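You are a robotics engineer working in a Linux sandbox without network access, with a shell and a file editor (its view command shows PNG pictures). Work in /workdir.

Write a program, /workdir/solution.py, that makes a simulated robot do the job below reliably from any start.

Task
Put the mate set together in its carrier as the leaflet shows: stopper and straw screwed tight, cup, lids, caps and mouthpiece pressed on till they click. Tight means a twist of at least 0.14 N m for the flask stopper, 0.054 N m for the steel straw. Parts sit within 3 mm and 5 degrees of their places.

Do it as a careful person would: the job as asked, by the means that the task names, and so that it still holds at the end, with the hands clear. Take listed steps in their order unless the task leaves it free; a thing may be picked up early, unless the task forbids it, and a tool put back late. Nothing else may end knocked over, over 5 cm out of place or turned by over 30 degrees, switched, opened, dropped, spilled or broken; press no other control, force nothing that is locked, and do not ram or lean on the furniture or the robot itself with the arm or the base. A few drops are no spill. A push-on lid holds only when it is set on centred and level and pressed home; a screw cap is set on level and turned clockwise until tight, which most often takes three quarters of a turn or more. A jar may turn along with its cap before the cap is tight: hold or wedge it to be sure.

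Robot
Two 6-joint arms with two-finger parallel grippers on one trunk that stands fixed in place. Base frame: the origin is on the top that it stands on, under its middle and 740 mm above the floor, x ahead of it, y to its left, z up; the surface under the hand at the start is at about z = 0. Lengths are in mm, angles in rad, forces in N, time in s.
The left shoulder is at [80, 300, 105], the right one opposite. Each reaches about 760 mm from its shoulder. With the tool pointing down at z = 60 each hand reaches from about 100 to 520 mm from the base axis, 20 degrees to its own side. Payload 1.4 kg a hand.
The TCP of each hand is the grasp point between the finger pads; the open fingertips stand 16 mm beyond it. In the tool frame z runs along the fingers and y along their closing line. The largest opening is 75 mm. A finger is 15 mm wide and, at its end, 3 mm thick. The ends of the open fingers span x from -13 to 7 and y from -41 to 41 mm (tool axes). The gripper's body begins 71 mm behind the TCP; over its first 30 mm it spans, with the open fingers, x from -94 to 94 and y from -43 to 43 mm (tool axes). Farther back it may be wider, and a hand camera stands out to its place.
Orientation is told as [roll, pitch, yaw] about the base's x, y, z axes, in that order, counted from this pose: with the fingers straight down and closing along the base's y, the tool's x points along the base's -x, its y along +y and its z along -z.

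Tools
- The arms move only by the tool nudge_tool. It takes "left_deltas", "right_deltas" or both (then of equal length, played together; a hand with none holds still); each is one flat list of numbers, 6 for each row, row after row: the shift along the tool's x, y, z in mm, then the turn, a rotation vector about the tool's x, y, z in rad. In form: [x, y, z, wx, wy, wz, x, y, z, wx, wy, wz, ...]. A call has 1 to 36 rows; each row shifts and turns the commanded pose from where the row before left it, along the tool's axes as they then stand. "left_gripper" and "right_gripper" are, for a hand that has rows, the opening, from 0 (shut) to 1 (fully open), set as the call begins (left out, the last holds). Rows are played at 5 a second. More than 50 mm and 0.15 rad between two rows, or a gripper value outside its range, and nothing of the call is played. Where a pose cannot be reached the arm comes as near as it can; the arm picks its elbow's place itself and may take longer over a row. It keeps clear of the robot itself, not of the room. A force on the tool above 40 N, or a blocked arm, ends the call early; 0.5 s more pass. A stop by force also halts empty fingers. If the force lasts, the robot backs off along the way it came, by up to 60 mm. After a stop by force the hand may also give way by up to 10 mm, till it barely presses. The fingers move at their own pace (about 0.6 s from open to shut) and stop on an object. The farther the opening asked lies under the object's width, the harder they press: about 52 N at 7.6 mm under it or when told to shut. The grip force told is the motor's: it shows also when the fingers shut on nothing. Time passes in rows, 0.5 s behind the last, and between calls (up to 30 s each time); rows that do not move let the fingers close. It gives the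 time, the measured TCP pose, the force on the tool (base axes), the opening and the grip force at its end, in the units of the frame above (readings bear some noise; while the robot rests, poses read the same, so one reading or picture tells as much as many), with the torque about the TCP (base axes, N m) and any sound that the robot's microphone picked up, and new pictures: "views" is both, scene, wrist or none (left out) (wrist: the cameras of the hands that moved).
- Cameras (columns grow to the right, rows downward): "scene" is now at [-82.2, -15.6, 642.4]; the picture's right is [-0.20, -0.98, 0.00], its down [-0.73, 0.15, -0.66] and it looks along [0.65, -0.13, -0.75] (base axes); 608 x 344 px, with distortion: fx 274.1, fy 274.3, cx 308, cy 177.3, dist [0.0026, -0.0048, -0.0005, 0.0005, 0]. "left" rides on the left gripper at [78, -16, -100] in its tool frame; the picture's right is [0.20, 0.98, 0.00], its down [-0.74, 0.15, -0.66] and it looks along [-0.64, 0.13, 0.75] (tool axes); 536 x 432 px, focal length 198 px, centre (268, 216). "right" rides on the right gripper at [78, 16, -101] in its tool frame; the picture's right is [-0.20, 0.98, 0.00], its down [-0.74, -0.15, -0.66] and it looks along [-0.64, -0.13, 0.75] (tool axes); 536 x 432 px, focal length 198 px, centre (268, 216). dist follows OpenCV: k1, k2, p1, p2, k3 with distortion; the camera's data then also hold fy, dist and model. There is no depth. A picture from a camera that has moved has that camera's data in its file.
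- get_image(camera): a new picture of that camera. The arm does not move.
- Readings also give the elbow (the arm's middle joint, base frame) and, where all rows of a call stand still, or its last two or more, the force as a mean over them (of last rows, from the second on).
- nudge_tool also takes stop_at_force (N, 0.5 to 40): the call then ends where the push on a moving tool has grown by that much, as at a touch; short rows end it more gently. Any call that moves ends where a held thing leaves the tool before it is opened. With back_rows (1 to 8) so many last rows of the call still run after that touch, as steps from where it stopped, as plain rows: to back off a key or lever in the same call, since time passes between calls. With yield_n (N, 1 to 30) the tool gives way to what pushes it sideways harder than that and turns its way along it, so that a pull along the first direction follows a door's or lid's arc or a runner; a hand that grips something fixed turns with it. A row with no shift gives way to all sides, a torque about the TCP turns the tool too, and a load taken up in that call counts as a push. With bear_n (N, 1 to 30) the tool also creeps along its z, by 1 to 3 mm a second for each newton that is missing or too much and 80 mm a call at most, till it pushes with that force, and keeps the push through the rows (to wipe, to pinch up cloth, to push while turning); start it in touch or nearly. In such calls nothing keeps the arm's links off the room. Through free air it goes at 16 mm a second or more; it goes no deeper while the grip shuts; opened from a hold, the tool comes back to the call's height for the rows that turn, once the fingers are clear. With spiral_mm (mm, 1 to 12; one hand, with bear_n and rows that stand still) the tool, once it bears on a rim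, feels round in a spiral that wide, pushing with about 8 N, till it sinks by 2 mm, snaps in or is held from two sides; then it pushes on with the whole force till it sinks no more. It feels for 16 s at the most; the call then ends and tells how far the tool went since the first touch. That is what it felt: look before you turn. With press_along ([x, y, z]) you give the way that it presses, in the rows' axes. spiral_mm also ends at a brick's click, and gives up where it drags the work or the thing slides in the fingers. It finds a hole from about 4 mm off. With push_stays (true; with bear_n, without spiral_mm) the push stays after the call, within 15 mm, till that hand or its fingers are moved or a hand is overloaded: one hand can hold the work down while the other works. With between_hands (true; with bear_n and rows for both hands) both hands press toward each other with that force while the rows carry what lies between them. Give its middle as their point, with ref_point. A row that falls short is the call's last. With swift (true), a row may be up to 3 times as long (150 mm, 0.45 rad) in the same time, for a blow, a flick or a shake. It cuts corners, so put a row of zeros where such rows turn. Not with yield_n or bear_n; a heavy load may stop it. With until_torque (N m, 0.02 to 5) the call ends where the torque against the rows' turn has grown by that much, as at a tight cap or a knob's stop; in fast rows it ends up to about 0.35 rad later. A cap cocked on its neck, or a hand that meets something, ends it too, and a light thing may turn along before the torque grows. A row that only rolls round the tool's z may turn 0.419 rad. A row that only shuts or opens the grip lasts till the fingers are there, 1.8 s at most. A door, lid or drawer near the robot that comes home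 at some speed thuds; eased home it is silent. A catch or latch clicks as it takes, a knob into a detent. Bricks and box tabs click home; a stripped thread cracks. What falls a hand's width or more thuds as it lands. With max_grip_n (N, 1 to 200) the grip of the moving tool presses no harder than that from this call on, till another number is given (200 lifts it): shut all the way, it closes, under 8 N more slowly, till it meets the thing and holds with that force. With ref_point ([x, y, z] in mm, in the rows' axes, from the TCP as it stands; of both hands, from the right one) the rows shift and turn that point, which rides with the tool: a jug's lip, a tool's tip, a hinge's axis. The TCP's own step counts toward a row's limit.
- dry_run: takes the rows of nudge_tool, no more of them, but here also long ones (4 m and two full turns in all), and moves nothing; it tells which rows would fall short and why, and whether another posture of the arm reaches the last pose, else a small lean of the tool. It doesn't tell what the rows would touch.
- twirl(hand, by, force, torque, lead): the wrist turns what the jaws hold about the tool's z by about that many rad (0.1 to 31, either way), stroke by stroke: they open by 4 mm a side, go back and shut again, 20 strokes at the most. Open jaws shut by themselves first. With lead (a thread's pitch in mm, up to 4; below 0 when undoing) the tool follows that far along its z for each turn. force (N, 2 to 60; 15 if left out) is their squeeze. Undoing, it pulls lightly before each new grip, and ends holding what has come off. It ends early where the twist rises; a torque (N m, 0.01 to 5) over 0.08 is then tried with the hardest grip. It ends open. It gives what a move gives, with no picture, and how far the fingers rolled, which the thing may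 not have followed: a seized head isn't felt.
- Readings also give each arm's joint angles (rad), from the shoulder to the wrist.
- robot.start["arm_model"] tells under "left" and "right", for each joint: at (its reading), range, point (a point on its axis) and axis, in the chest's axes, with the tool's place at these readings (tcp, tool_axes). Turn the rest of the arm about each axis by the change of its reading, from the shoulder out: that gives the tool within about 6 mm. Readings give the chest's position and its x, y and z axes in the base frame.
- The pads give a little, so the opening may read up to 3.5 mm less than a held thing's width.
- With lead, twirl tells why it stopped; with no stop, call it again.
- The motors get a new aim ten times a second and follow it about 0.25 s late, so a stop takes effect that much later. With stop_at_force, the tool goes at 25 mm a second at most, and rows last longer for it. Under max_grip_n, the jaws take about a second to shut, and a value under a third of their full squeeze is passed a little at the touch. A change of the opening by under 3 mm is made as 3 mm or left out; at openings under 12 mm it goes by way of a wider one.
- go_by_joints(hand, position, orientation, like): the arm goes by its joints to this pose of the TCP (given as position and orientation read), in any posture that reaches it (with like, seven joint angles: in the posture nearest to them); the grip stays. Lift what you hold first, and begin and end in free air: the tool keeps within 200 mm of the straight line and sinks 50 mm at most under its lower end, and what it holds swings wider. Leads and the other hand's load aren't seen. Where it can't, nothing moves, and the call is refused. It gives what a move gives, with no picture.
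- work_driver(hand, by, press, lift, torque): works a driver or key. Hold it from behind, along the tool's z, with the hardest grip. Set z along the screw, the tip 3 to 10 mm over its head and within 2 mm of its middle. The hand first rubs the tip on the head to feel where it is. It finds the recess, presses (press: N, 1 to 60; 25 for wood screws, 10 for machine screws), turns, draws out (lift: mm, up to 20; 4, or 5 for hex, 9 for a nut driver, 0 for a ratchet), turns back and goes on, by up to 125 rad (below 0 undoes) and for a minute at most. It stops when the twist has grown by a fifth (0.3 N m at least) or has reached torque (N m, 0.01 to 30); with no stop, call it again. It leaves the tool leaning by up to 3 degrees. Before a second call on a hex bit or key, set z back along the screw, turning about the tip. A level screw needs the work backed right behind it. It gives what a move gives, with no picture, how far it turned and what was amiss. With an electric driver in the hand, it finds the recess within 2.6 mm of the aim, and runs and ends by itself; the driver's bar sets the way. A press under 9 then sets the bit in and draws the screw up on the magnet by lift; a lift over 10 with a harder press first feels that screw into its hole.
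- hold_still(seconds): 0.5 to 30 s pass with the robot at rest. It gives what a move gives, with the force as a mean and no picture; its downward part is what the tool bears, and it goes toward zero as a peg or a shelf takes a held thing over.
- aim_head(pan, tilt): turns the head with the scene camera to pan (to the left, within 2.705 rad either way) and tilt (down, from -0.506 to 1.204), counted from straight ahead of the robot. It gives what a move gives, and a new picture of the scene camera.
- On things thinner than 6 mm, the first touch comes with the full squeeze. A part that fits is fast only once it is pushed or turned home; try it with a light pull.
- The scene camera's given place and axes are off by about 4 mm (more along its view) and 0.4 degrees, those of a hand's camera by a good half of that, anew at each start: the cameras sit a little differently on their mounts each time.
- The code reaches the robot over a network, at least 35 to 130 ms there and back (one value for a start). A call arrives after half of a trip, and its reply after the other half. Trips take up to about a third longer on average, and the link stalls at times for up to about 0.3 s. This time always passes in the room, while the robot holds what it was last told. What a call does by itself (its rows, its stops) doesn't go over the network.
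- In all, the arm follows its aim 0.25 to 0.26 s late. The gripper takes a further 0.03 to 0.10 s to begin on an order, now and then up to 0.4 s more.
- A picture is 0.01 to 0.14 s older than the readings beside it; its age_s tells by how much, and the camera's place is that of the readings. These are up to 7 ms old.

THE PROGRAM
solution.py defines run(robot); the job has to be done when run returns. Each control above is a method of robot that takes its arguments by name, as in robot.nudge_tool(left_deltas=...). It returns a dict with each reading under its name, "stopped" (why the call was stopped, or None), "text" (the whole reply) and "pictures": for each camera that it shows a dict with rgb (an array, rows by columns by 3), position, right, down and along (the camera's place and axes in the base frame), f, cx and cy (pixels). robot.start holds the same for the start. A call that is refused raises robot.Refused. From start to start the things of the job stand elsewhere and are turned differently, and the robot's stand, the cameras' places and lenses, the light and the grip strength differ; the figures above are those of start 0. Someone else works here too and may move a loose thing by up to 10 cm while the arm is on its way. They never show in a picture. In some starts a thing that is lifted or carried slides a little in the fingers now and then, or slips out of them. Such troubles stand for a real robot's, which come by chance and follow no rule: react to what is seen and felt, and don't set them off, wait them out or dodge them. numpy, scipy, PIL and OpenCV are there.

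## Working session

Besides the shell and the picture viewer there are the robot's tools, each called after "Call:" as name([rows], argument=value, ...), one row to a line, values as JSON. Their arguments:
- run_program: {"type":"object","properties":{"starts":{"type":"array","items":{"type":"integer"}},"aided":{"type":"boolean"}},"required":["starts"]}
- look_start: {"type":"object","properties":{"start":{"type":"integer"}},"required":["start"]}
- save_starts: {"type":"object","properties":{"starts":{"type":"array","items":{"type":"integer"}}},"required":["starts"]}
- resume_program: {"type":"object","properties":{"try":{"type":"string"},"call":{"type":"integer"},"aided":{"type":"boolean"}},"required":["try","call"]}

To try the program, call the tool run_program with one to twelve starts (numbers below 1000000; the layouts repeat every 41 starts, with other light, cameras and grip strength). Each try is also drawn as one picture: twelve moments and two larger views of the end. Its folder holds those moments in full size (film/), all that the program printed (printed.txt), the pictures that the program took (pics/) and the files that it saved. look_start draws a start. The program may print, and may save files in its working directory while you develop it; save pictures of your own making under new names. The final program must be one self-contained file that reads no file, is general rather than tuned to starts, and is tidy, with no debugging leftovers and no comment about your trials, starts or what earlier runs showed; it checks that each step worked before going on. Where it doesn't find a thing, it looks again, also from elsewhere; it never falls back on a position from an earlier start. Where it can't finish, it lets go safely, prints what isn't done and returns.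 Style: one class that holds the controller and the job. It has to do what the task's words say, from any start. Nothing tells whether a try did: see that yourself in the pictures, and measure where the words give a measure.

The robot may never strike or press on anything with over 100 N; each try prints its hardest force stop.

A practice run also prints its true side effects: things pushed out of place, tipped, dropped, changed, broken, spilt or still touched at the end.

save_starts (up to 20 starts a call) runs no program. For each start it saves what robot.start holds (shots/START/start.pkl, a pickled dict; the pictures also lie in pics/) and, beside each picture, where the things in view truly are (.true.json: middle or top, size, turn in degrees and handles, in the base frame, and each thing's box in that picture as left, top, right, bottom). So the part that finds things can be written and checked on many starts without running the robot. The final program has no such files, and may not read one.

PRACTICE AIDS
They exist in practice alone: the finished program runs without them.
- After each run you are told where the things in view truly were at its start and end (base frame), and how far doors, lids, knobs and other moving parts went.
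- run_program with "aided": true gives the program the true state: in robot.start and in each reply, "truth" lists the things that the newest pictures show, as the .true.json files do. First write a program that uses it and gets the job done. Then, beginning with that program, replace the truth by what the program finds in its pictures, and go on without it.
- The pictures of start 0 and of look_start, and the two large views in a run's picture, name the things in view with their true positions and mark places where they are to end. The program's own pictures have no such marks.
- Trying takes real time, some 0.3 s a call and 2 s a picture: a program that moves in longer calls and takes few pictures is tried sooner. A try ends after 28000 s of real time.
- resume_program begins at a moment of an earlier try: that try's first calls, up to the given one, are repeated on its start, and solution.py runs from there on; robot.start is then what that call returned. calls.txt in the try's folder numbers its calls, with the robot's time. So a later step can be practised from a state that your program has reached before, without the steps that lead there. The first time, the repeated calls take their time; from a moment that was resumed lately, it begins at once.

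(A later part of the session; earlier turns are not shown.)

```bash
cd /workdir; cat src/40_motion.py src/55_plans.py
```

```text
    # -------------------------------------------------------------------------------------------------------- moving

    def play(self, hand, rows, opening=None, **options):
        """Plays rows in as many calls as they need; tells whether all were played."""
        if opening is not None:
            options[hand + "_gripper"] = float(np.clip(opening / WIDEST, 0, 1))
        for first in range(0, len(rows), 36):
            options[hand + "_deltas"] = [float(v) for v in np.ravel(rows[first:first + 36])]
            reply = self.take_reading(self.robot.nudge_tool(**options))
            if reply["stopped"] or "out of reach" in reply["text"]:
                self.aim[hand] = self.read_frame(hand)
                return False
        return True

    def command(self, hand, aims, stride=35.0, rest=1, **options):
        """Shifts the commanded frame through the aims; tells whether it got to the last one unstopped."""
        rows = []
        for aim in aims:
            step = np.linalg.inv(self.aim[hand]) @ aim
            turn = rotation_vector(step[:3, :3])
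            count = int(max(np.linalg.norm(step[:3, 3]) / stride, np.linalg.norm(turn) / 0.14)) + 1
            rows += [np.r_[Rotation.from_rotvec(-turn * k / count).apply(step[:3, 3]), turn] / count for k in range(count)]
            self.aim[hand] = aim
        return self.play(hand, rows + [np.zeros(6)] * rest, **options)

    def move(self, hand, t, push=0.0, **options):
        """Moves the tool straight to a true frame, where it is to push down so hard."""
        return self.command(hand, [self.command_for(hand, t, push)], **options)

    def settle(self, hand, t, point=(0, 0, 0), within=0.6, tries=4):
        """Comes down to a true frame, each time from the same side, till the joints' lag is known at a point of the tool."""
        goal = self.read_joints(hand, t)
        back = self.read_joints(hand, frame(11 * UP) @ t) - goal
        back = np.copysign(np.maximum(np.abs(back), BACKLASH), back + 1e-4)
        for attempt in range(tries):
            way = joint_angles(hand, self.command_for(hand, t)) + np.outer([1, 0.8, 0.45, 0.2, 0.06, 0], back)
            if not self.command(hand, link_frames(hand, way.clip(JOINT_LOW, JOINT_HIGH))[3], rest=2):
                raise Setback(f"the {hand} hand was stopped short of its place")
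            miss = (to_world(self.where(hand), point) - to_world(t, point)) * [1, 1, 0.5]
            if np.linalg.norm(miss) < within or attempt == tries - 1:
                return np.linalg.norm(miss)
            self.lag[hand] += np.clip(goal - self.joints[hand], -0.03, 0.03) * (0.7 if attempt else 1)

    def set_fingers(self, hand, opening, **options):
        self.play(hand, np.zeros((2, 6)), opening=opening, **options)

    # ------------------------------------------------------------------------------------------------------ planning

    def balls(self, hand, q, opening, load=None):
        """Centres, radii and girths of the balls that cover an arm at the true joint angles q, its load last."""
        tool = hand_balls(hand, opening)
        girth = np.zeros(0)
        if load is not None:
            tool, girth = np.r_[tool, np.c_[load[:, :3], np.full(len(load), 4.0)]], load[:, 3]
        groups = ARM_BALLS + (tool,)
        centres = np.concatenate([group[:, :3] @ np.swapaxes(t[..., :3, :3], -1, -2) + t[..., None, :3, 3]
                                  for group, t in zip(groups, link_frames(hand, q))], -2)
        radii = np.concatenate([group[:, 3] for group in groups])
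        return centres + self.unknowns((hand, "base")), radii, np.pad(girth, (len(radii) - len(girth), 0))

    def load_of(self, name, grip):
        """Level discs (x, y, z, radius), in the tool frame, that cover a thing at the frame grip in that frame."""
        shape = SHAPES[name]
        heights = np.linspace(3, shape.height - 3, int(shape.height / 12) + 2)
        return np.c_[to_world(grip, heights[:, None] * UP), np.full(len(heights), shape.radius - 3)]

    def present_load(self, hand):
        name = self.held(hand)
        return name and self.load_of(name, np.linalg.inv(self.where(hand)) @ self.where(name))

    def arm_prisms(self, hand, t=None, opening=None, margin=8.0):
        """An arm as obstacles, where it is or with its tool at the frame t."""
        q = self.true_joints(hand, self.where(hand) if t is None else t)
        centres, radii, girths = self.balls(hand, q, self.opening[hand] if opening is None else opening, self.present_load(hand))
        radii = radii + np.maximum(margin, 28 * (np.arange(len(radii)) < len(ARM_BALLS[0]) + len(ARM_BALLS[1])))
        return [prism(x, y, z + 0.85 * r, 0.9 * r + g, foot=z - 0.85 * r) for (x, y, z), r, g in zip(centres, radii, girths)]

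    def thing_prisms(self, name, t=None):
        t = self.where(name) if t is None else t
        prisms = []
        for x, y, _, _, length, width, radius, _, top in SHAPES[name].prisms:
            x, y, top = to_world(t, [x, y, top])
            prisms.append(prism(x, y, top, radius, length, width, heading(t)))
        return prisms

    def obstacles(self, hand=None, without=()):
        """The things that no hand holds and, for a given hand, the other arm."""
        prisms = [p for name, thing in self.things.items() if name not in without and thing.parent not in HANDS
                  for p in self.thing_prisms(name)]
        return prisms + (self.arm_prisms(OTHER[hand]) if hand else [])

    def room(self, hand, t, opening, prisms, load=None, enough=40.0):
        """The least gap between an arm with its tool at the frames t and all else; negative where out of reach.

        The gaps of fingers and load count in full, the others less the caution; a joint near its end counts like a gap.
        """
        q = self.true_joints(hand, t.reshape(-1, 4, 4))
        angles = np.array([q, q - self.joint_errors(hand, q)])
        slack = np.minimum(angles - JOINT_LOW, JOINT_HIGH - angles).min((0, 2))
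        room = np.minimum(slack * 250 + 1 - self.caution, enough)
        alive = np.flatnonzero(room > 0)
        if len(alive):
            centres, radii, girths = self.balls(hand, q[alive], opening, load)
            first = sum(map(len, ARM_BALLS))
            bulky = girths == 0
            bulky[first:first + 2 * len(FINGER_BALLS)] = False
            radii = radii + self.caution * bulky
            gaps = np.where(bulky, centres[..., 2] - radii, enough)
            gaps = np.minimum(gaps, prism_gaps(centres, radii, girths, prisms, enough))
            upper = len(ARM_BALLS[0])
            gaps[:, upper:] = np.minimum(gaps[:, upper:], prism_gaps(
                centres[:, upper:], radii[upper:], girths[upper:], FIXTURES, enough))
            own = np.linalg.norm(centres[:, first::2, None] - centres[:, None, :upper], axis=-1)
            own = (own - (radii + girths)[first::2, None] - radii[:upper]).min((1, 2))
            room[alive] = np.minimum.reduce([room[alive], gaps.min(1), own + self.caution])
        return room.reshape(t.shape[:-2])

    def route(self, hand, start, goal, opening, prisms, load, patience=900):
        """Corner poses of a way that keeps clear of everything, or None; a load keeps its tilt and stays low."""
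        start, goal = np.array(start, float), np.array(goal, float)
        for pose in (start, goal):
            outward = np.arctan2(pose[1] - arm_base(hand)[1], pose[0] - 60)
            pose[3] = outward + wrapped(pose[3] - outward)
        scale = np.array([1, 1, 1, 130, 150])
        ends = self.room(hand, tool_frame([start, goal]), opening, prisms, load)
        if ends[1] < -2:
            return None

        def merit(way, pitch):
            marks = np.r_[0, np.cumsum(np.linalg.norm(np.diff(way, axis=0) * scale, axis=1) + 1e-6)]
            along = np.union1d(np.arange(0, marks[-1], pitch), marks)
            poses = np.stack([np.interp(along, marks, column) for column in way.T], -1)
            wanted = np.minimum(np.minimum(ends[0] - 2 + 0.15 * along, ends[1] - 2 + 0.15 * (marks[-1] - along)), 30)
            short = (wanted - self.room(hand, tool_frame(poses), opening, prisms, load))
            if np.any(short > np.maximum(0.7 * wanted, 1)):
                return -1000 - short.max()
            return -max(short.max(), 0) - 0.02 * marks[-1] - (0 if load is None else 0.05 * poses[:, 2].max())

        def lifted(pose, height, tilt):
            return np.r_[pose[:2], max(pose[2], height), pose[3], pose[4] if load is not None else max(pose[4], tilt)]

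        ways = [np.array([start, lifted(start, height, tilt), lifted(goal, height, tilt), goal])
                for height, tilt in ((0, 0), (90, 0), (130, 0.1), (170, 0.3), (210, 0.45), (250, 0.6), (290, 0.75))]
        ways.append(np.linspace(start, goal, 4))
        ranked = sorted(((merit(way, 25), k) for k, way in enumerate(ways)), reverse=True)
        for trial in range(patience):
            if trial % 30 == 0 and ranked[0][0] > -1000 and (trial >= 60 or ranked[0][0] > -30):
                score, k = ranked.pop(0)
                if merit(ways[k], 7) > score - 6:
                    return ways[k]
            way = ways[ranked[min(int(self.rng.exponential(2 + trial / 60)), len(ranked) - 1)][1]].copy()
            if len(way) == 4:
                way = np.insert(way, 2, way[1:3].mean(0), axis=0)
            sway = np.array([70, 70, 45, 0.4, 0.2 * (load is None)]) * self.rng.choice([0.3, 1, 1.6])
            way[1:4] += self.rng.normal(size=(3, 5)) * sway * (self.rng.random((3, 1)) < 0.6)
            way[1:4, 2] = np.maximum(way[1:4, 2], min(start[2], goal[2]))
            ways.append(way)
            ranked = sorted(ranked + [(merit(way, 25), len(ways) - 1)], reverse=True)
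        return None

    def passes(self, hand, goal):
        """Whether an empty hand readily finds a way to a pose."""
        return self.route(hand, pose_of(self.where(hand)), goal, WIDEST, self.obstacles(hand), None, 60) is not None

    def travel(self, hand, goal, opening=None):
        """Takes a hand to a pose by a clear way, and sets the fingers as it starts."""
        width = self.opening[hand] if opening is None else opening
        for _ in range(4):
            way = self.route(hand, pose_of(self.where(hand)), goal, width, self.obstacles(hand), self.present_load(hand))
            if way is not None:
                break
        else:
            raise Setback(f"no clear way for the {hand} hand")
        stride = 22 if self.held(hand) else 36
        poses = []
        for a, b in zip(way[:-1], way[1:]):
            length = np.linalg.norm((b - a) * [1, 1, 1, 260, 260])
            if length > 1:
                share = np.linspace(0, 1, int(length / stride) + 3)[1:, None]
                poses += list(a + (b - a) * (0.5 * share + 0.5 * share ** 2 * (3 - 2 * share)))
        self.lag[hand] = np.zeros(6)
        aims = self.command_for(hand, tool_frame(poses or way[-1:]))
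        if not self.command(hand, aims, stride=48, opening=opening):
            raise Setback(f"the {hand} hand was stopped on its way")
        if np.abs(self.joints[hand] - joint_angles(hand, aims[-1])).max() > 0.06:
            self.aim[hand] = self.read_frame(hand)
            self.command(hand, aims[-1:])

    def raised(self, hand, pose, by):
        """A pose that is higher by so much, and tilted no more than the wrist needs there."""
        options = pose + np.array([[0, 0, by, 0, tilt] for tilt in np.arange(30) * 0.03])
        return options[np.argmax(self.room(hand, tool_frame(options), WIDEST, [], enough=3))]

    def rise(self, hand, by):
        """Lifts an empty hand straight up."""
        pose = pose_of(self.where(hand))
        poses = [self.raised(hand, pose, z) for z in np.linspace(0, by, int(by / 13) + 2)[1:]]
        self.command(hand, self.command_for(hand, tool_frame(poses)))

    def park(self, hand):
        """Takes a hand to its own side, where it hides little and is out of the other's way."""
        if np.linalg.norm(self.where(hand)[:3, 3] - sided(hand, PARK)[:3]) > 50:
            self.travel(hand, sided(hand, PARK))

    def viewpoints(self, hand, target, prisms, near=140.0, far=260.0, low=0.15, high=1.0):
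        """Poses from which a hand's camera sees the target clear of its own fingers, with its places there."""
        count = 6000
        bearing, dip = self.rng.uniform(-np.pi, np.pi, count), self.rng.uniform(low, high, count)
        sight = np.c_[np.cos(dip) * np.cos(bearing), np.cos(dip) * np.sin(bearing), -np.sin(dip)]
        lens = target - sight * self.rng.uniform(near, far, (count, 1))
        poses = np.c_[np.zeros((count, 3)), bearing + self.rng.uniform(-0.7, 0.7, count), self.rng.uniform(0, 1.4, count)]
        camera = tool_frame(poses) @ MOUNTS[hand]
        poses[:, :3] = lens - camera[:, :3, 3]
        seen = np.einsum("nij,ni->nj", camera[:, :3, :3], sight)
        column, row = seen[:, 0] / seen[:, 2], seen[:, 1] / seen[:, 2]
        good = (seen[:, 2] > 0) & (np.abs(column) < 0.7) & (row > -0.7) & (row < -0.4) & (poses[:, 2] > 50)
        poses, lens = poses[good], lens[good]
        good = self.room(hand, tool_frame(poses), WIDEST, prisms, enough=20) >= 15
        return poses[good], lens[good]


    # --------------------------------------------------------------------------------------------- choosing the grips

    def grasp_poses(self, hand, name, t):
        """Poses, by tilt and by yaw, that grip a part at the frame t."""
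        return pinching(name, t, bearing_of(t[:3, 3] - arm_base(hand)) + SWINGS, TILTS[:, None])

    def spread_for(self, name):
        """The opening with which the fingers come to a part and leave it."""
        return min(PARTS[name].grip[1] + 16, WIDEST)

    def lift_of(self, name):
        """How far the open fingers rise from their grip on a part till they clear its top."""
        return max(SHAPES[name].height - PARTS[name].grip[0] + 21, 35)

    def parked_obstacles(self, hand, without):
        """What is in a hand's way while the other arm is parked."""
        return self.obstacles(without=without) + self.arm_prisms(OTHER[hand], tool_frame(sided(OTHER[hand], PARK)))

    def room_over(self, hand, name, poses, prisms):
        """For grasp poses by tilt and by yaw: the room over the part, with the hand tilted up to three steps more."""
        room = self.room(hand, tool_frame(poses + [0, 0, self.lift_of(name) + 3, 0, 0]), self.spread_for(name), prisms, enough=14)
        return np.max([room[np.minimum(np.arange(len(room)) + more, len(room) - 1)] - 2 * more for more in range(4)], 0)

    def entry_of(self, name, goal):
        """The height over its goal at which a part is clear of all that stands on the goal's base."""
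        return goal.depth + 14 + 16 * (name == "steel cup" and goal.depth > 0)

    def grasp_merits(self, hand, name, t, seated=False, firmness=0.25):
        """Grasp poses and their merits: the room that they leave, there and lifted, their ease and their strength."""
        poses, part = self.grasp_poses(hand, name, t), PARTS[name]
        prisms = np.array(self.parked_obstacles(hand, [name, part.base if seated else name]))
        prisms[prisms[:, 8] < t[2, 3] + 2, 8] -= 7
        room = np.min([self.room(hand, tool_frame(poses + [0, 0, z, 0, 0]), self.spread_for(name), prisms, enough=14)
                       for z in (0, self.entry_of(name, part) + 5 if seated else LIFT)] + [self.room_over(hand, name, poses, prisms)], 0)
        ease = -4 * np.abs(poses[..., 4] - part.tilt) - 1.2 * np.abs(SWINGS - 0.7 * (seated and part.fit == "screw"))
        if seated and part.fit == "push":
            ease -= firmness * (FIRMEST - self.strength(hand, tool_frame(poses)).clip(0, FIRMEST))
        return poses, np.where(room > 3, room + np.maximum(ease, -50), -99)

    def best_grip(self, name):
        """The hand and the pose that best grip a part on its seat and bear on it."""
        options = [(merits.max(), hand, poses.reshape(-1, 5)[np.argmax(merits)])
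                   for hand in HANDS for poses, merits in [self.grasp_merits(hand, name, self.where(name), True, 1.3)]]
        merit, hand, pose = max(options, key=lambda option: option[0])
        if merit < -50:
            raise Setback(f"no room to grip the {name}")
        return hand, pose

    def legs(self, hand, name, start, spot=None):
        """The ways in which a hand can take a part from the frame start to its seat or to a spot, the best first."""
        part, seated = PARTS[name], spot is None
        picks, first = self.grasp_merits(hand, name, start)
        if first.max() < -50:
            return []
        end = self.where(part.base) @ part.seat if seated else spot
        places, second = self.grasp_merits(hand, name, end, seated)
        merits = first[:, :, None] + second[:, None, :] + 2 * np.minimum(first[:, :, None], second[:, None, :])
        if name == "filter" and seated:
            turn = places[:, None, :, 3] - picks[:, :, None, 3] - heading(end) + heading(start)
            merits[np.abs(wrapped(turn, np.pi)) > 0.11] = -999
        legs = []
        for tilt, table in enumerate(merits):
            a, b = np.unravel_index(np.argmax(table), table.shape)
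            if table[a, b] > -50:
                goal = part if seated else resting_place(None, spot)
                legs.append(SimpleNamespace(merit=table[a, b] / 4, hand=hand, pick=picks[tilt, a], place=places[tilt, b], goal=goal))
        return sorted(legs, key=lambda leg: -leg.merit)

    def passable(self, name, leg):
        """Whether there is a clear way for a leg's load."""
        load = self.load_of(name, np.linalg.inv(tool_frame(leg.pick)) @ self.where(name))
        start, goal = leg.pick + [0, 0, LIFT, 0, 0], leg.place + [0, 0, self.entry_of(name, leg.goal), 0, 0]
        return self.route(leg.hand, start, goal, PARTS[name].grip[1], self.parked_obstacles(leg.hand, [name]), load, 200) is not None

    def free_spots(self, name):
        """Frames of some roomy places on the table for a part, apart from each other."""
        spots = np.array([[x, y, 5] for x in range(140, 520, 30) for y in range(-360, 361, 30)], float)
        gaps = prism_gaps(spots, SHAPES[name].radius, 0, self.obstacles(without=[name]) + FIXTURES, 70)
        order = np.argsort(0.1 * np.linalg.norm(spots - [300, 0, 0], axis=1) - gaps)
        chosen = []
        for spot in spots[order][gaps[order] > 20]:
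            if len(chosen) < 12 and all(np.linalg.norm(spot - other) > 55 for other in chosen):
                chosen.append(spot)
        return [standing(*spot[:2], yaw) for spot in chosen for yaw in np.arange(0, np.pi, 0.8 if name == "filter" else 4)]

    def ways_down(self, hand, name):
        """Legs by which a hand can stand the part that it holds on the table."""
        tilt, legs = np.argmin(np.abs(TILTS - pose_of(self.where(hand))[4])), []
        for spot in self.free_spots(name):
            poses, merits = (table[tilt] for table in self.grasp_merits(hand, name, spot))
            if merits.max() > -50:
                legs.append(SimpleNamespace(hand=hand, place=poses[np.argmax(merits)], goal=resting_place(None, spot)))
        return legs

    def plan(self, name):
        """The next leg of a part's way to its seat: straight there, or to a free spot from which it gets there."""
        direct = sorted((leg for hand in HANDS for leg in self.legs(hand, name, self.where(name))), key=lambda leg: -leg.merit)
        direct = next((leg for leg in direct[:6] if self.passable(name, leg)), None)
        if direct and (direct.merit > 5 or name in STORED):
            return direct
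        return self.relay(name, self, direct.merit + 5 if direct else -50) or direct

    def relay(self, name, later, least=-50):
        """A leg, of more than the least merit, to a free spot from which a part gets to its seat in the later scene."""
        relays = []
        for spot in self.free_spots(name) if name != "straw" else []:
            onward = max((leg.merit for hand in HANDS for leg in later.legs(hand, name, spot)), default=-99)
            relays += [(min(leg.merit, onward) + 0.1 * (leg.merit + onward), leg) for hand in HANDS if onward > -50
                       for leg in self.legs(hand, name, self.where(name), spot)[:2]]
        relays = sorted(relays, key=lambda pair: -pair[0])[:12]
        return next((leg for merit, leg in relays if merit > least and self.passable(name, leg)), None)

    def foreseen(self, name):
        """A copy of the job as it will stand when a part's turn has come."""
        later = copy.copy(self)
        later.things, later.slots, later.missed, later.mean, later.cov = map(copy.copy, (self.things, self.slots, self.missed, self.mean, self.cov))
        for earlier in self.left[:self.left.index(name)]:
            later.put(earlier, self.place_of(earlier), np.zeros(6), PARTS[earlier].base)
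        return later

    def sweep(self, hand, name, prisms, push=10):
        """The best stroke by which a hand that can push so hard turns a part, and a pose at which it can come and go."""
        poses, part = self.grasp_poses(hand, name, self.where(name)), PARTS[name]
        low, high, over = (self.room(hand, tool_frame(poses + [0, 0, z, 0, 0]), self.spread_for(name), prisms, enough=10) > 3
                           for z in (-part.rest, 14, self.lift_of(name) + 3))
        low &= self.strength(hand, tool_frame(poses)) > push
        best = SimpleNamespace(merit=-99, hand=hand, start=None, entry=None, turn=0, hold=None, push=push)
        for tilt, row in enumerate(poses):
            run, extra = 0, np.where(over[tilt:tilt + 4].any(0), over[tilt:tilt + 4].argmax(0), 999)
            for last, flag in enumerate(low[tilt] & high[tilt]):
                run = min(run + 1, 11) * flag
                turn, entry = (run - 1) * 0.2, min(range(last, last - run, -1), key=lambda k: extra[k], default=last)
                merit = (min(turn, 1.6) + 0.2 * turn - 1.5 * abs(TILTS[tilt] - part.tilt) - 0.1 * abs(SWINGS[last] - turn / 2)
                         - 0.1 * extra[entry] + 0.14 * (push - 10))
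                if run > 2 and merit > best.merit:
                    best.merit, best.start, best.entry, best.turn = merit, row[last], row[entry], turn
        return best

    def held_sweeps(self, hand, name):
        """Strokes by which a hand can turn a part while the other one holds the part's base from the side."""
        base, holder = PARTS[name].base, OTHER[hand]
        t, prisms = self.where(base), self.obstacles(without=self.family(base))
        outward = bearing_of(t[:3, 3] - arm_base(holder))
        poses = np.array([[*to_world(t, [0, 0, height]), outward + yaw, tilt]
                          for height in (95, 115, 135) for tilt in np.arange(0.9, 1.75, 0.15) for yaw in SWINGS])
        room = np.min([self.room(holder, tool_frame(poses) @ frame(-back * UP), WIDEST, prisms, enough=12) for back in (0, 25, 55)], 0)
        sweeps = []
        for k in self.rng.permutation(np.flatnonzero(room > 4))[:50]:
            sweep = self.sweep(hand, name, prisms + self.arm_prisms(holder, tool_frame(poses[k]), WIDEST))
            sweep.hold, sweep.merit = poses[k], sweep.merit + 5 + room[k] / 20
            sweeps.append(sweep)
        return sweeps
```

```bash
cd /workdir; cat src/50_seeing.py
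```

```text
    # -------------------------------------------------------------------------------------------------------- seeing

    def view_from(self, camera, picture):
        """A view, with the robot's parts as they stand in its way."""
        view = new_view(camera, picture)
        if camera in HANDS:
            view.mount = self.mounts.setdefault(camera, np.linalg.inv(self.read_frame(camera)) @ view.mount)
        self.pin(view)
        return view

    def pin(self, view):
        """Notes in a view where its camera and the robot's parts are now thought to be."""
        view.lens = self.lens(view)
        view.robot = self.robot_solids(view.camera)

    def lens(self, view, state=None):
        """The true frame of the camera that took a view."""
        carrier = self.where(view.camera if view.camera in HANDS else None, state)
        return carrier @ view.mount @ displaced(self.unknowns((view.camera, "camera"), state))

    def robot_solids(self, camera):
        """The grippers' blocks and the balls of the robot's other parts that may hide things from a camera."""
        blocks, balls = [], [BODY_BALLS]
        for hand in HANDS:
            t = self.where(hand)
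            blocks += [to_world(t, block) for block in hand_blocks(hand, self.opening[hand])]
            centres, radii, _ = self.balls(hand, self.true_joints(hand, t), self.opening[hand])
            count = len(hand_balls(hand, 0)) + sum(map(len, ARM_BALLS))
            balls.append(np.c_[centres, radii][np.r_[:sum(map(len, ARM_BALLS)), count - (hand != camera):count]])
        return SimpleNamespace(blocks=blocks, planes=[planes_of(block) - [0, 0, 0, 1.2] for block in blocks], balls=np.concatenate(balls))

    def hidden(self, solids, eye, points, without=()):
        """Whether the robot's solids or the things hide these points from the place eye."""
        hidden = np.zeros(len(points), bool)
        if solids:
            hidden = behind_balls(solids.balls[:, :3], solids.balls[:, 3], eye, points)
            for planes in solids.planes:
                hidden |= behind_planes(planes, eye, points)
        for name in self.things:
            form, t = SHAPES[name], self.where(name)
            bound = to_world(t, [[0, 0, form.height / 2]]), np.hypot(form.radius, form.height / 2)
            near = np.flatnonzero(behind_balls(*bound, eye, points) & ~hidden)
            if name not in without and len(near):
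                hidden[near] = behind_shape(form, to_local(t, eye), to_local(t, points[near]))
        return hidden

    def visible_samples(self, view, name, seen_at, t, without=None):
        """The edge samples that show of a thing at the frame t, which is seen_at in the camera's frame."""
        form, eye = SHAPES[name], np.linalg.inv(seen_at)[:3, 3]
        samples = contours(form, eye)
        points = samples[:, :3] + 0.3 * unit(samples[:, 6:9] + samples[:, 12:15])
        shown = in_picture(view, to_world(seen_at, points)) & ~behind_shape(form, eye, points)
        if name not in HANDS:
            shown[shown] = ~self.hidden(view.robot, to_world(t, eye), to_world(t, points[shown]), without or [name])
        return samples[shown]

    def visible_trace(self, view, name, seen_at):
        samples = self.visible_samples(view, name, seen_at, self.where(name))
        return traced(view, samples, seen_at, 0.6) if len(samples) >= 8 else None

    def misfit(self, view, name, seen_at, state):
        """The shift and turn from seen_at to where the state puts a thing in the camera's frame, and its derivative."""
        states = state + np.r_[np.zeros((1, len(state))), 1e-5 * np.eye(len(state))]
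        t = np.linalg.inv(self.lens(view, states) @ seen_at) @ self.where(name, states)
        steps = np.c_[t[:, :3, 3], rotation_vector(t[:, :3, :3])]
        return steps[0], (steps[1:] - steps[0]).T / 1e-5

    def fit(self, view, name):
        """Fits a thing's edges in a view."""
        seen_at = np.linalg.inv(self.lens(view)) @ self.where(name)
        trace = self.visible_trace(view, name, seen_at)
        if trace is None:
            return None
        _, rates = self.misfit(view, name, seen_at, self.mean)
        spread = rates @ self.cov @ rates.T + np.diag(np.square([0.3] * 3 + [0.002] * 3))
        start, step = seen_at, rough_step(view, trace, spread, self.rng)
        for reach in (3, 2, 2):
            seen_at = start @ displaced(step)
            trace = self.visible_trace(view, name, seen_at)
            if trace is None:
                return None
            offsets, trust = nearest_edges(view, trace, reach)
            outward = (trace.stuffs[:, 0] == 0) * 1.0 - (trace.stuffs[:, 1] == 0)
            rates = np.c_[np.einsum("ni,nij->nj", trace.normal, trace.rates), outward]
            change, prior = np.zeros(7), np.pad(np.linalg.inv(spread), (0, 1)) + np.diag([0] * 6 + [1 / 0.25 ** 2])
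            for width in (1.5, 1.0, 0.7, 0.6):
                weights = trust / (1 + ((offsets - rates @ change) / width) ** 2) ** 2 / 0.4 ** 2 / np.sqrt(1 + len(trust) / 15)
                information, pull = rates.T * weights @ rates, rates.T * weights @ offsets
                change = np.linalg.solve(information + prior, pull - prior @ np.r_[step, 0])
            step = step + change[:6]
        shared = information[:6, 6] / (information[6, 6] + prior[6, 6])
        agreeing = np.minimum(trust * 2, 1) * ramp(np.abs(offsets - rates @ change), 1.2, 0.6)
        surprise = np.sqrt(step @ prior[:6, :6] @ step)
        return SimpleNamespace(seen_at=seen_at, information=information[:6, :6] - np.outer(shared, information[6, :6]),
                               pull=pull[:6] - shared * pull[6], support=agreeing.mean(), count=len(trust),
                               good=agreeing.mean() > 0.5 + 2 / len(trust) and surprise < 5,
                               surprise=surprise, trace=trace, agreeing=agreeing)

    def absorb(self, view, name, fit):
        """Updates the filter with a fit."""
        floor = np.diag(np.square([0.08 + 0.0006 * np.linalg.norm(fit.seen_at[:3, 3])] * 3 + [0.1 * DEG] * 3))
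        soften = np.linalg.inv(np.eye(6) + fit.information @ floor)
        information, pull, state = soften @ fit.information, soften @ fit.pull, self.mean
        for _ in range(2):
            step, rates = self.misfit(view, name, fit.seen_at, state)
            gain = self.cov @ rates.T @ np.linalg.inv(np.eye(6) + information @ rates @ self.cov @ rates.T)
            state = self.mean + gain @ (pull - information @ (step + rates @ (self.mean - state)))
        cov = self.cov - gain @ information @ rates @ self.cov
        self.mean, self.cov = state, (cov + cov.T) / 2

    def observe(self, view, names=None, without=None):
        """Fits the things in a view, the plainest first, and takes in the fits that are borne out."""
        def plainness(name):
            return SHAPES[name].radius * SHAPES[name].height / np.sum((self.where(name) - view.lens)[:3, 3] ** 2)

        fits = {}
        for name in names or sorted(set(self.things) - {without}, key=plainness, reverse=True):
            fit = fits[name] = self.fit(view, name)
            if fit and fit.good:
                self.absorb(view, name, fit)
                self.pin(view)
                self.missed.discard(name)
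            elif fit and fit.count >= 25 and fit.support < GONE and (view.camera in HANDS or name in LANDMARKS):
                self.missed.add(name)
        return {name: fit for name, fit in fits.items() if fit}

    def likely_places(self, name, views, around, count):
        """Scores and frames of places where the views show a thing's colour in its form and at its height."""
        form, pitch = SHAPES[name], 4.0
        stuff, (x, y, height), sides, out = form.probe
        length, width = max(sides), min(sides)
        low, high = np.array([[0, -880], [780, 880]])
        if around is not None:
            low, high = np.clip(around[:2] + np.array([[-1], [1]]) * (around[2] + 1.5 * form.radius + 20), low, high)
        grid = np.stack(np.meshgrid(*(np.arange(a, b + 1, pitch) for a, b in zip(low, high))), -1)
        votes, voters = np.zeros((2,) + grid.shape[:2], np.float32)
        for view in views:
            eye = view.lens[:3, 3]
            points = np.dstack([grid + out * unit(eye[:2] - grid), np.full(votes.shape, height)])
            ahead = to_local(view.lens, points)
            at = pixels(view, ahead)
            shown = view.weight * in_picture(view, ahead) * sampled(view.free, at)
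            votes += shown * sampled(view.odds[STUFFS.index(stuff)], at)
            voters += shown
        votes /= voters + 0.3
        gaps = prism_gaps(np.dstack([grid, np.full(votes.shape, 5)]), 0, 0, self.obstacles(without=self.family(name)) + FIXTURES, 50)
        allowed = (gaps > 0.8 * min(form.radius, 25)) & (grid[..., 0] > 65) & (np.hypot(grid[..., 0] - 60, np.abs(grid[..., 1]) - 300) < 730)
        if around is not None:
            allowed &= np.linalg.norm(grid - around[:2], axis=-1) < around[2] + np.hypot(x, y)
        rim, yaws = min(width, 25) + 6, np.arange(*YAWS[name], 12 / length) if length > width else np.zeros(1)
        reach = int((length + rim) / pitch) + 2
        cells, scores = np.mgrid[-reach:reach + 1, -reach:reach + 1].T * pitch, []
        for yaw in yaws:
            outside = np.linalg.norm(np.maximum(np.abs(cells @ spin(2, yaw)[:2, :2]) - sides + width, 0), axis=-1) - width
            inner, outer = ramp(outside, 2, -2), ramp(outside, 0, 4) * ramp(outside, rim + 4, rim)
            if stuff == "edge":
                inner, outer = ramp(np.abs(outside), 5, 1), ramp(outside, -5, -9) * 1.0
            scores.append(cv2.filter2D(votes, -1, inner / inner.sum() - (0.7 if stuff != "edge" else 1.2) * outer / outer.sum()) * allowed)
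        score, yaws = np.max(scores, 0), yaws[np.argmax(scores, 0)]
        peaks = np.argwhere((score >= cv2.dilate(score, np.ones((2 * int(width / pitch) + 3,) * 2))) & (score > 0.02))
        return [(score[row, column], standing(*grid[row, column], yaws[row, column]) @ frame([-x, -y, 0]))
                for row, column in peaks[np.argsort(-score[tuple(peaks.T)])[:count]]]

    def unexplained(self, view, name):
        """A mask of a view that is dim where the robot or a known thing outside the named one's family shows."""
        mask = np.ones(view.light.shape[:2], np.float32)
        hulls = [(to_world(self.where(other), SHAPES[other].edges[:, :3]), 0.05) for other in set(self.things) - set(self.family(name))]
        balls = view.robot.balls[:, None]
        hulls += [(points, 0.0) for points in view.robot.blocks + list(balls[..., :3] + balls[..., 3:] * CIRCLE @ view.lens[:3, :3].T)]
        for points, value in hulls:
            ahead = to_local(view.lens, points)
            ahead = ahead[ahead[:, 2] > 10]
            if len(ahead) > 2:
                cv2.fillConvexPoly(mask, cv2.convexHull(pixels(view, ahead).clip(-9999, 9999).round().astype(np.int32)), value)
        return cv2.erode(mask, np.ones((3, 3)))

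    def best_shift(self, name, views, t, pitch, blur):
        """The score and the frame of the best level shift of a thing from the frame t, judged in all views."""
        shifts = np.c_[np.mgrid[-4:5, -4:5].reshape(2, -1).T * pitch, np.zeros(81)]
        total, weight = np.zeros(81), 0.5
        for view in views:
            seen_at = np.linalg.inv(view.lens) @ t
            samples = self.visible_samples(view, name, seen_at, t, self.family(name))
            if len(samples) >= 8:
                share = view.weight * min(len(samples) / (0.4 * len(SHAPES[name].edges)), 1)
                samples = samples[::len(samples) // 70 + 1]
                trace = traced(view, samples, seen_at)
                places = pixels(view, to_local(view.lens, to_world(t, samples[:, :3]) + shifts[:, None]))
                free = 0.2 + 0.8 * sampled(view.free, places)
                total += share * (free * edge_scores(*blurred(view, trace, blur), trace, places, 0.5 + blur)).mean(1)
                weight += share * free.mean()
        return total.max() / weight, frame(shifts[np.argmax(total)]) @ t

    def candidates(self, name, views, around=None, count=3):
        """Scores and frames of the places where the views may show a thing standing on the table, the best first."""
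        form, found = SHAPES[name], []
        pitch, turn = np.clip(form.radius / 6, 2.0, 7), min(10 / form.radius, 0.4)
        for view in views:
            view.free = self.unexplained(view, name)
        yaws = {"carrier": (0, np.pi), "filter": (0, 1.05, 2.1)}.get(name, [0])
        rough = [(vote, *self.best_shift(name, views, t @ standing(0, 0, yaw), pitch, 1.5))
                 for vote, t in self.likely_places(name, views, around, 3 if name == "carrier" else 7) for yaw in yaws]
        for vote, _, t in sorted(rough, key=lambda row: -row[0] - row[1])[:count]:
            score, t = max((self.best_shift(name, views, t @ standing(0, 0, turn * part), pitch / 3, 0.9)
                            for part in ((-1, -0.5, 0, 0.5, 1) if form.radius > 50 else (0,))), key=lambda pair: pair[0])
            found.append((score + vote, t))
        return sorted(found, key=lambda pair: -pair[0])

    # ------------------------------------------------------------------------------------------------------- finding

    def stand(self, name, t):
        """Records that a thing stands on the table at about the frame t."""
        self.put(name, t, [8, 8, 0.05, 0, 0, 6 / SHAPES[name].radius * bool(SHAPES[name].blocks)])
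        for part, place in STORED.items():
            if name == "holder" and part not in self.things:
                self.put(part, t @ place, [0.5, 0.5, 0.5, 0.04, 0.04, 0], name)

    def locate(self, names, views, around=None):
        """Searches the views for things, of those that are alike the plainest first; gives those that it newly placed."""
        placed = []
        for group in ALIKE:
            group = [name for name in group if name in names]
            while group:
                offers = [(score, name, t) for name in group for score, t in self.candidates(name, views, around)[:1]]
                score, name, t = max(offers, key=lambda offer: offer[0], default=(0, None, None))
                if score < FOUND:
                    break
                group.remove(name)
                if name == "holder":
                    t = max((t, t @ standing(0, 0, np.pi)),
                            key=lambda t: self.best_shift("mouthpiece", views, t @ STORED["mouthpiece"], 2, 1.5)[0])
                marks = np.c_[[0, 60 * (SHAPES[name].radius > 50)], np.zeros((2, 2))]
                if name not in self.things or np.abs(to_world(t, marks) - to_world(self.where(name), marks)).max() > 10:
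                    self.stand(name, t)
                    placed.append(name)
                (self.missed.discard if score > SURE else self.missed.add)(name)
        return placed

    def recheck(self, views):
        """Searches for the loose things that were missed, near where they stood; tells whether one was moved."""
        moved = []
        for name in sorted(name for name in self.missed if self.things[name].parent is None):
            spot = self.where(name)[:2, 3]
            found = self.locate([name], views + [self.overview(bearing_of(spot))], np.r_[spot, 130])
            for view in views * len(found):
                self.observe(view, found)
            moved += found
        return bool(moved)

    def find(self, name):
        """Checks from the head that things stand as they did; a part that does not is looked for till it is found."""
        loose = "holder" if name in STORED and name in self.things and self.things[name].parent == "holder" else name
        if loose in self.things:
            self.observe(self.overview(0.6 * bearing_of(self.where(loose)[:2, 3])))
            if name in self.missed:
                self.missed.add(loose)
            self.recheck([])
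        if loose not in self.things or loose in self.missed:
            for hand in HANDS:
                self.park(hand)
            self.search(loose, [self.overview(pan) for pan in (0.45, -0.45)])

    def search(self, name, views):
        """Looks closely at the places where a thing may be, and then at those that were least seen, till it is found."""
        leads = [(SURE, self.where(name)[:3, 3])] if name in self.things else []
        seen = 9.0 * (prism_gaps(TABLE, 0, 0, self.obstacles(without=[name]) + FIXTURES, 20) < 10)
        nearness = np.exp(-(np.linalg.norm(TABLE[:, None] - TABLE, axis=-1) / 110) ** 2)
        checked = []
        for turn in range(24):
            for view in views:
                ahead = to_local(view.lens, TABLE)
                shown = in_picture(view, ahead) & ~self.hidden(view.robot, view.lens[:3, 3], TABLE, [name])
                seen += shown * view.focal[0] ** 2 / np.sum(ahead ** 2, 1)
            leads += [(score, t[:3, 3]) for score, t in self.candidates(name, views, count=9) if score > (FOUND if turn else 0.45)]
            leads = [lead for lead in leads if all(np.linalg.norm(lead[1] - spot) > 30 for spot in checked)]
            if leads and turn % 4 < 3:
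                checked.append(max(leads, key=lambda lead: lead[0])[1])
                views = self.look_around(name, checked[-1] + 20 * UP, 3)
                if name not in self.things or name in self.missed:
                    self.locate([name], views, np.r_[checked[-1][:2], 60])
                if name in self.things and name not in self.missed:
                    return
            else:
                least = np.argmax(nearness @ np.exp(-seen / 0.4))
                seen += 0.5 * nearness[least]
                views = self.look_around(name, TABLE[least], 1)
        raise Setback(f"the {name} is not to be found")

    def look_around(self, name, target, count):
        """Views of a target from up to so many sides, taken by hands that stay higher than the named thing."""
        views, sides, height = [], [], SHAPES[name].height
        for hand in sorted(HANDS, key=lambda hand: -HANDS[hand] * target[1]):
            most = min(len(views) + 3, count)
            if len(views) < most:
                self.park(OTHER[hand])
                for pose, lens in zip(*self.viewpoints(hand, target, self.obstacles(hand), 120, 180 + 1.5 * height, 0.4, 1.1)):
                    side = bearing_of(lens - target)
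                    if (len(views) < most and min(pose[2], lens[2] - 25) > height + 18
                            and all(abs(wrapped(side - other)) > 0.5 for other in sides)
                            and not self.hidden(None, lens, target[None], self.missed | {name})[0] and self.passes(hand, pose)):
                        self.travel(hand, pose, WIDEST)
                        views += self.snap(hand)
                        self.observe(views[-1])
                        sides.append(side)
        return views

    def orient(self, name, views):
        """Turns the estimate of a flat thing, which looks alike from many sides, to the yaw that suits the views best."""
        t, parent = self.where(name), self.things[name].parent
        for view in views:
            view.free = np.ones(view.light.shape[:2], np.float32)
        yaws = wrapped(np.arange(20) * np.pi / 20, np.pi)
        scores = [sum(self.best_shift(name, [view], t @ standing(0, 0, yaw), 0.4, 0.8)[0] for view in views) for yaw in yaws]
        if abs(yaws[np.argmax(scores)]) > 0.2:
            self.put(name, t @ standing(0, 0, yaws[np.argmax(scores)]), [1, 1, 0.5, 0.01, 0.01, 0.1], parent)

    def snap(self, *hands):
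        """Views from the cameras of these hands."""
        reply = self.take_reading(self.robot.nudge_tool(views="wrist", **{hand + "_deltas": [0.0] * 6 for hand in hands}))
        return [self.view_from(hand, reply["pictures"][hand]) for hand in hands]

    def overview(self, pan, tilt=0.9):
        return self.view_from("scene", self.take_reading(self.robot.aim_head(pan=pan, tilt=tilt))["pictures"]["scene"])

    def survey(self):
        """Finds all things and, with them as landmarks, the errors of the arms."""
        pictures = self.robot.start["pictures"]
        for hand in HANDS:
            self.observe(self.view_from(hand, pictures[hand]), [hand])
        views = [self.view_from("scene", pictures["scene"])]
        for hand in HANDS:
            self.rise(hand, max(240 - self.where(hand)[2, 3], 10))
        for hand in HANDS:
            self.park(hand)
        views += [self.overview(pan) for pan in (0.45, -0.45, 0.0)]
        self.locate(LANDMARKS, views)
        for view in views[1:]:
            self.observe(view)
        for view in views:
            view.lens = self.lens(view)
        for hand in HANDS:
            views += self.tour(hand)
        self.locate(LANDMARKS + ["steel cup"], views)
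        for name in sorted(LANDMARKS + ["steel cup", "filter"], key=lambda name: -SHAPES[name].height):
            if name not in self.things or name in self.missed:
                self.attempt(self.search, name, views)

    def tour(self, hand):
        """Views of the table from a hand, and one from the head of what the parked arm hides."""
        views = []
        for pose in sided(hand, TOUR):
            if self.room(hand, tool_frame([pose]), WIDEST, self.obstacles(hand))[0] > 15 and self.passes(hand, pose):
                self.travel(hand, pose, WIDEST)
                views += self.snap(hand)
                self.observe(views[-1])
                if len(views) == 2:
                    views.append(self.overview(0.9 * HANDS[hand], 1.0))
        self.park(hand)
        return views
```

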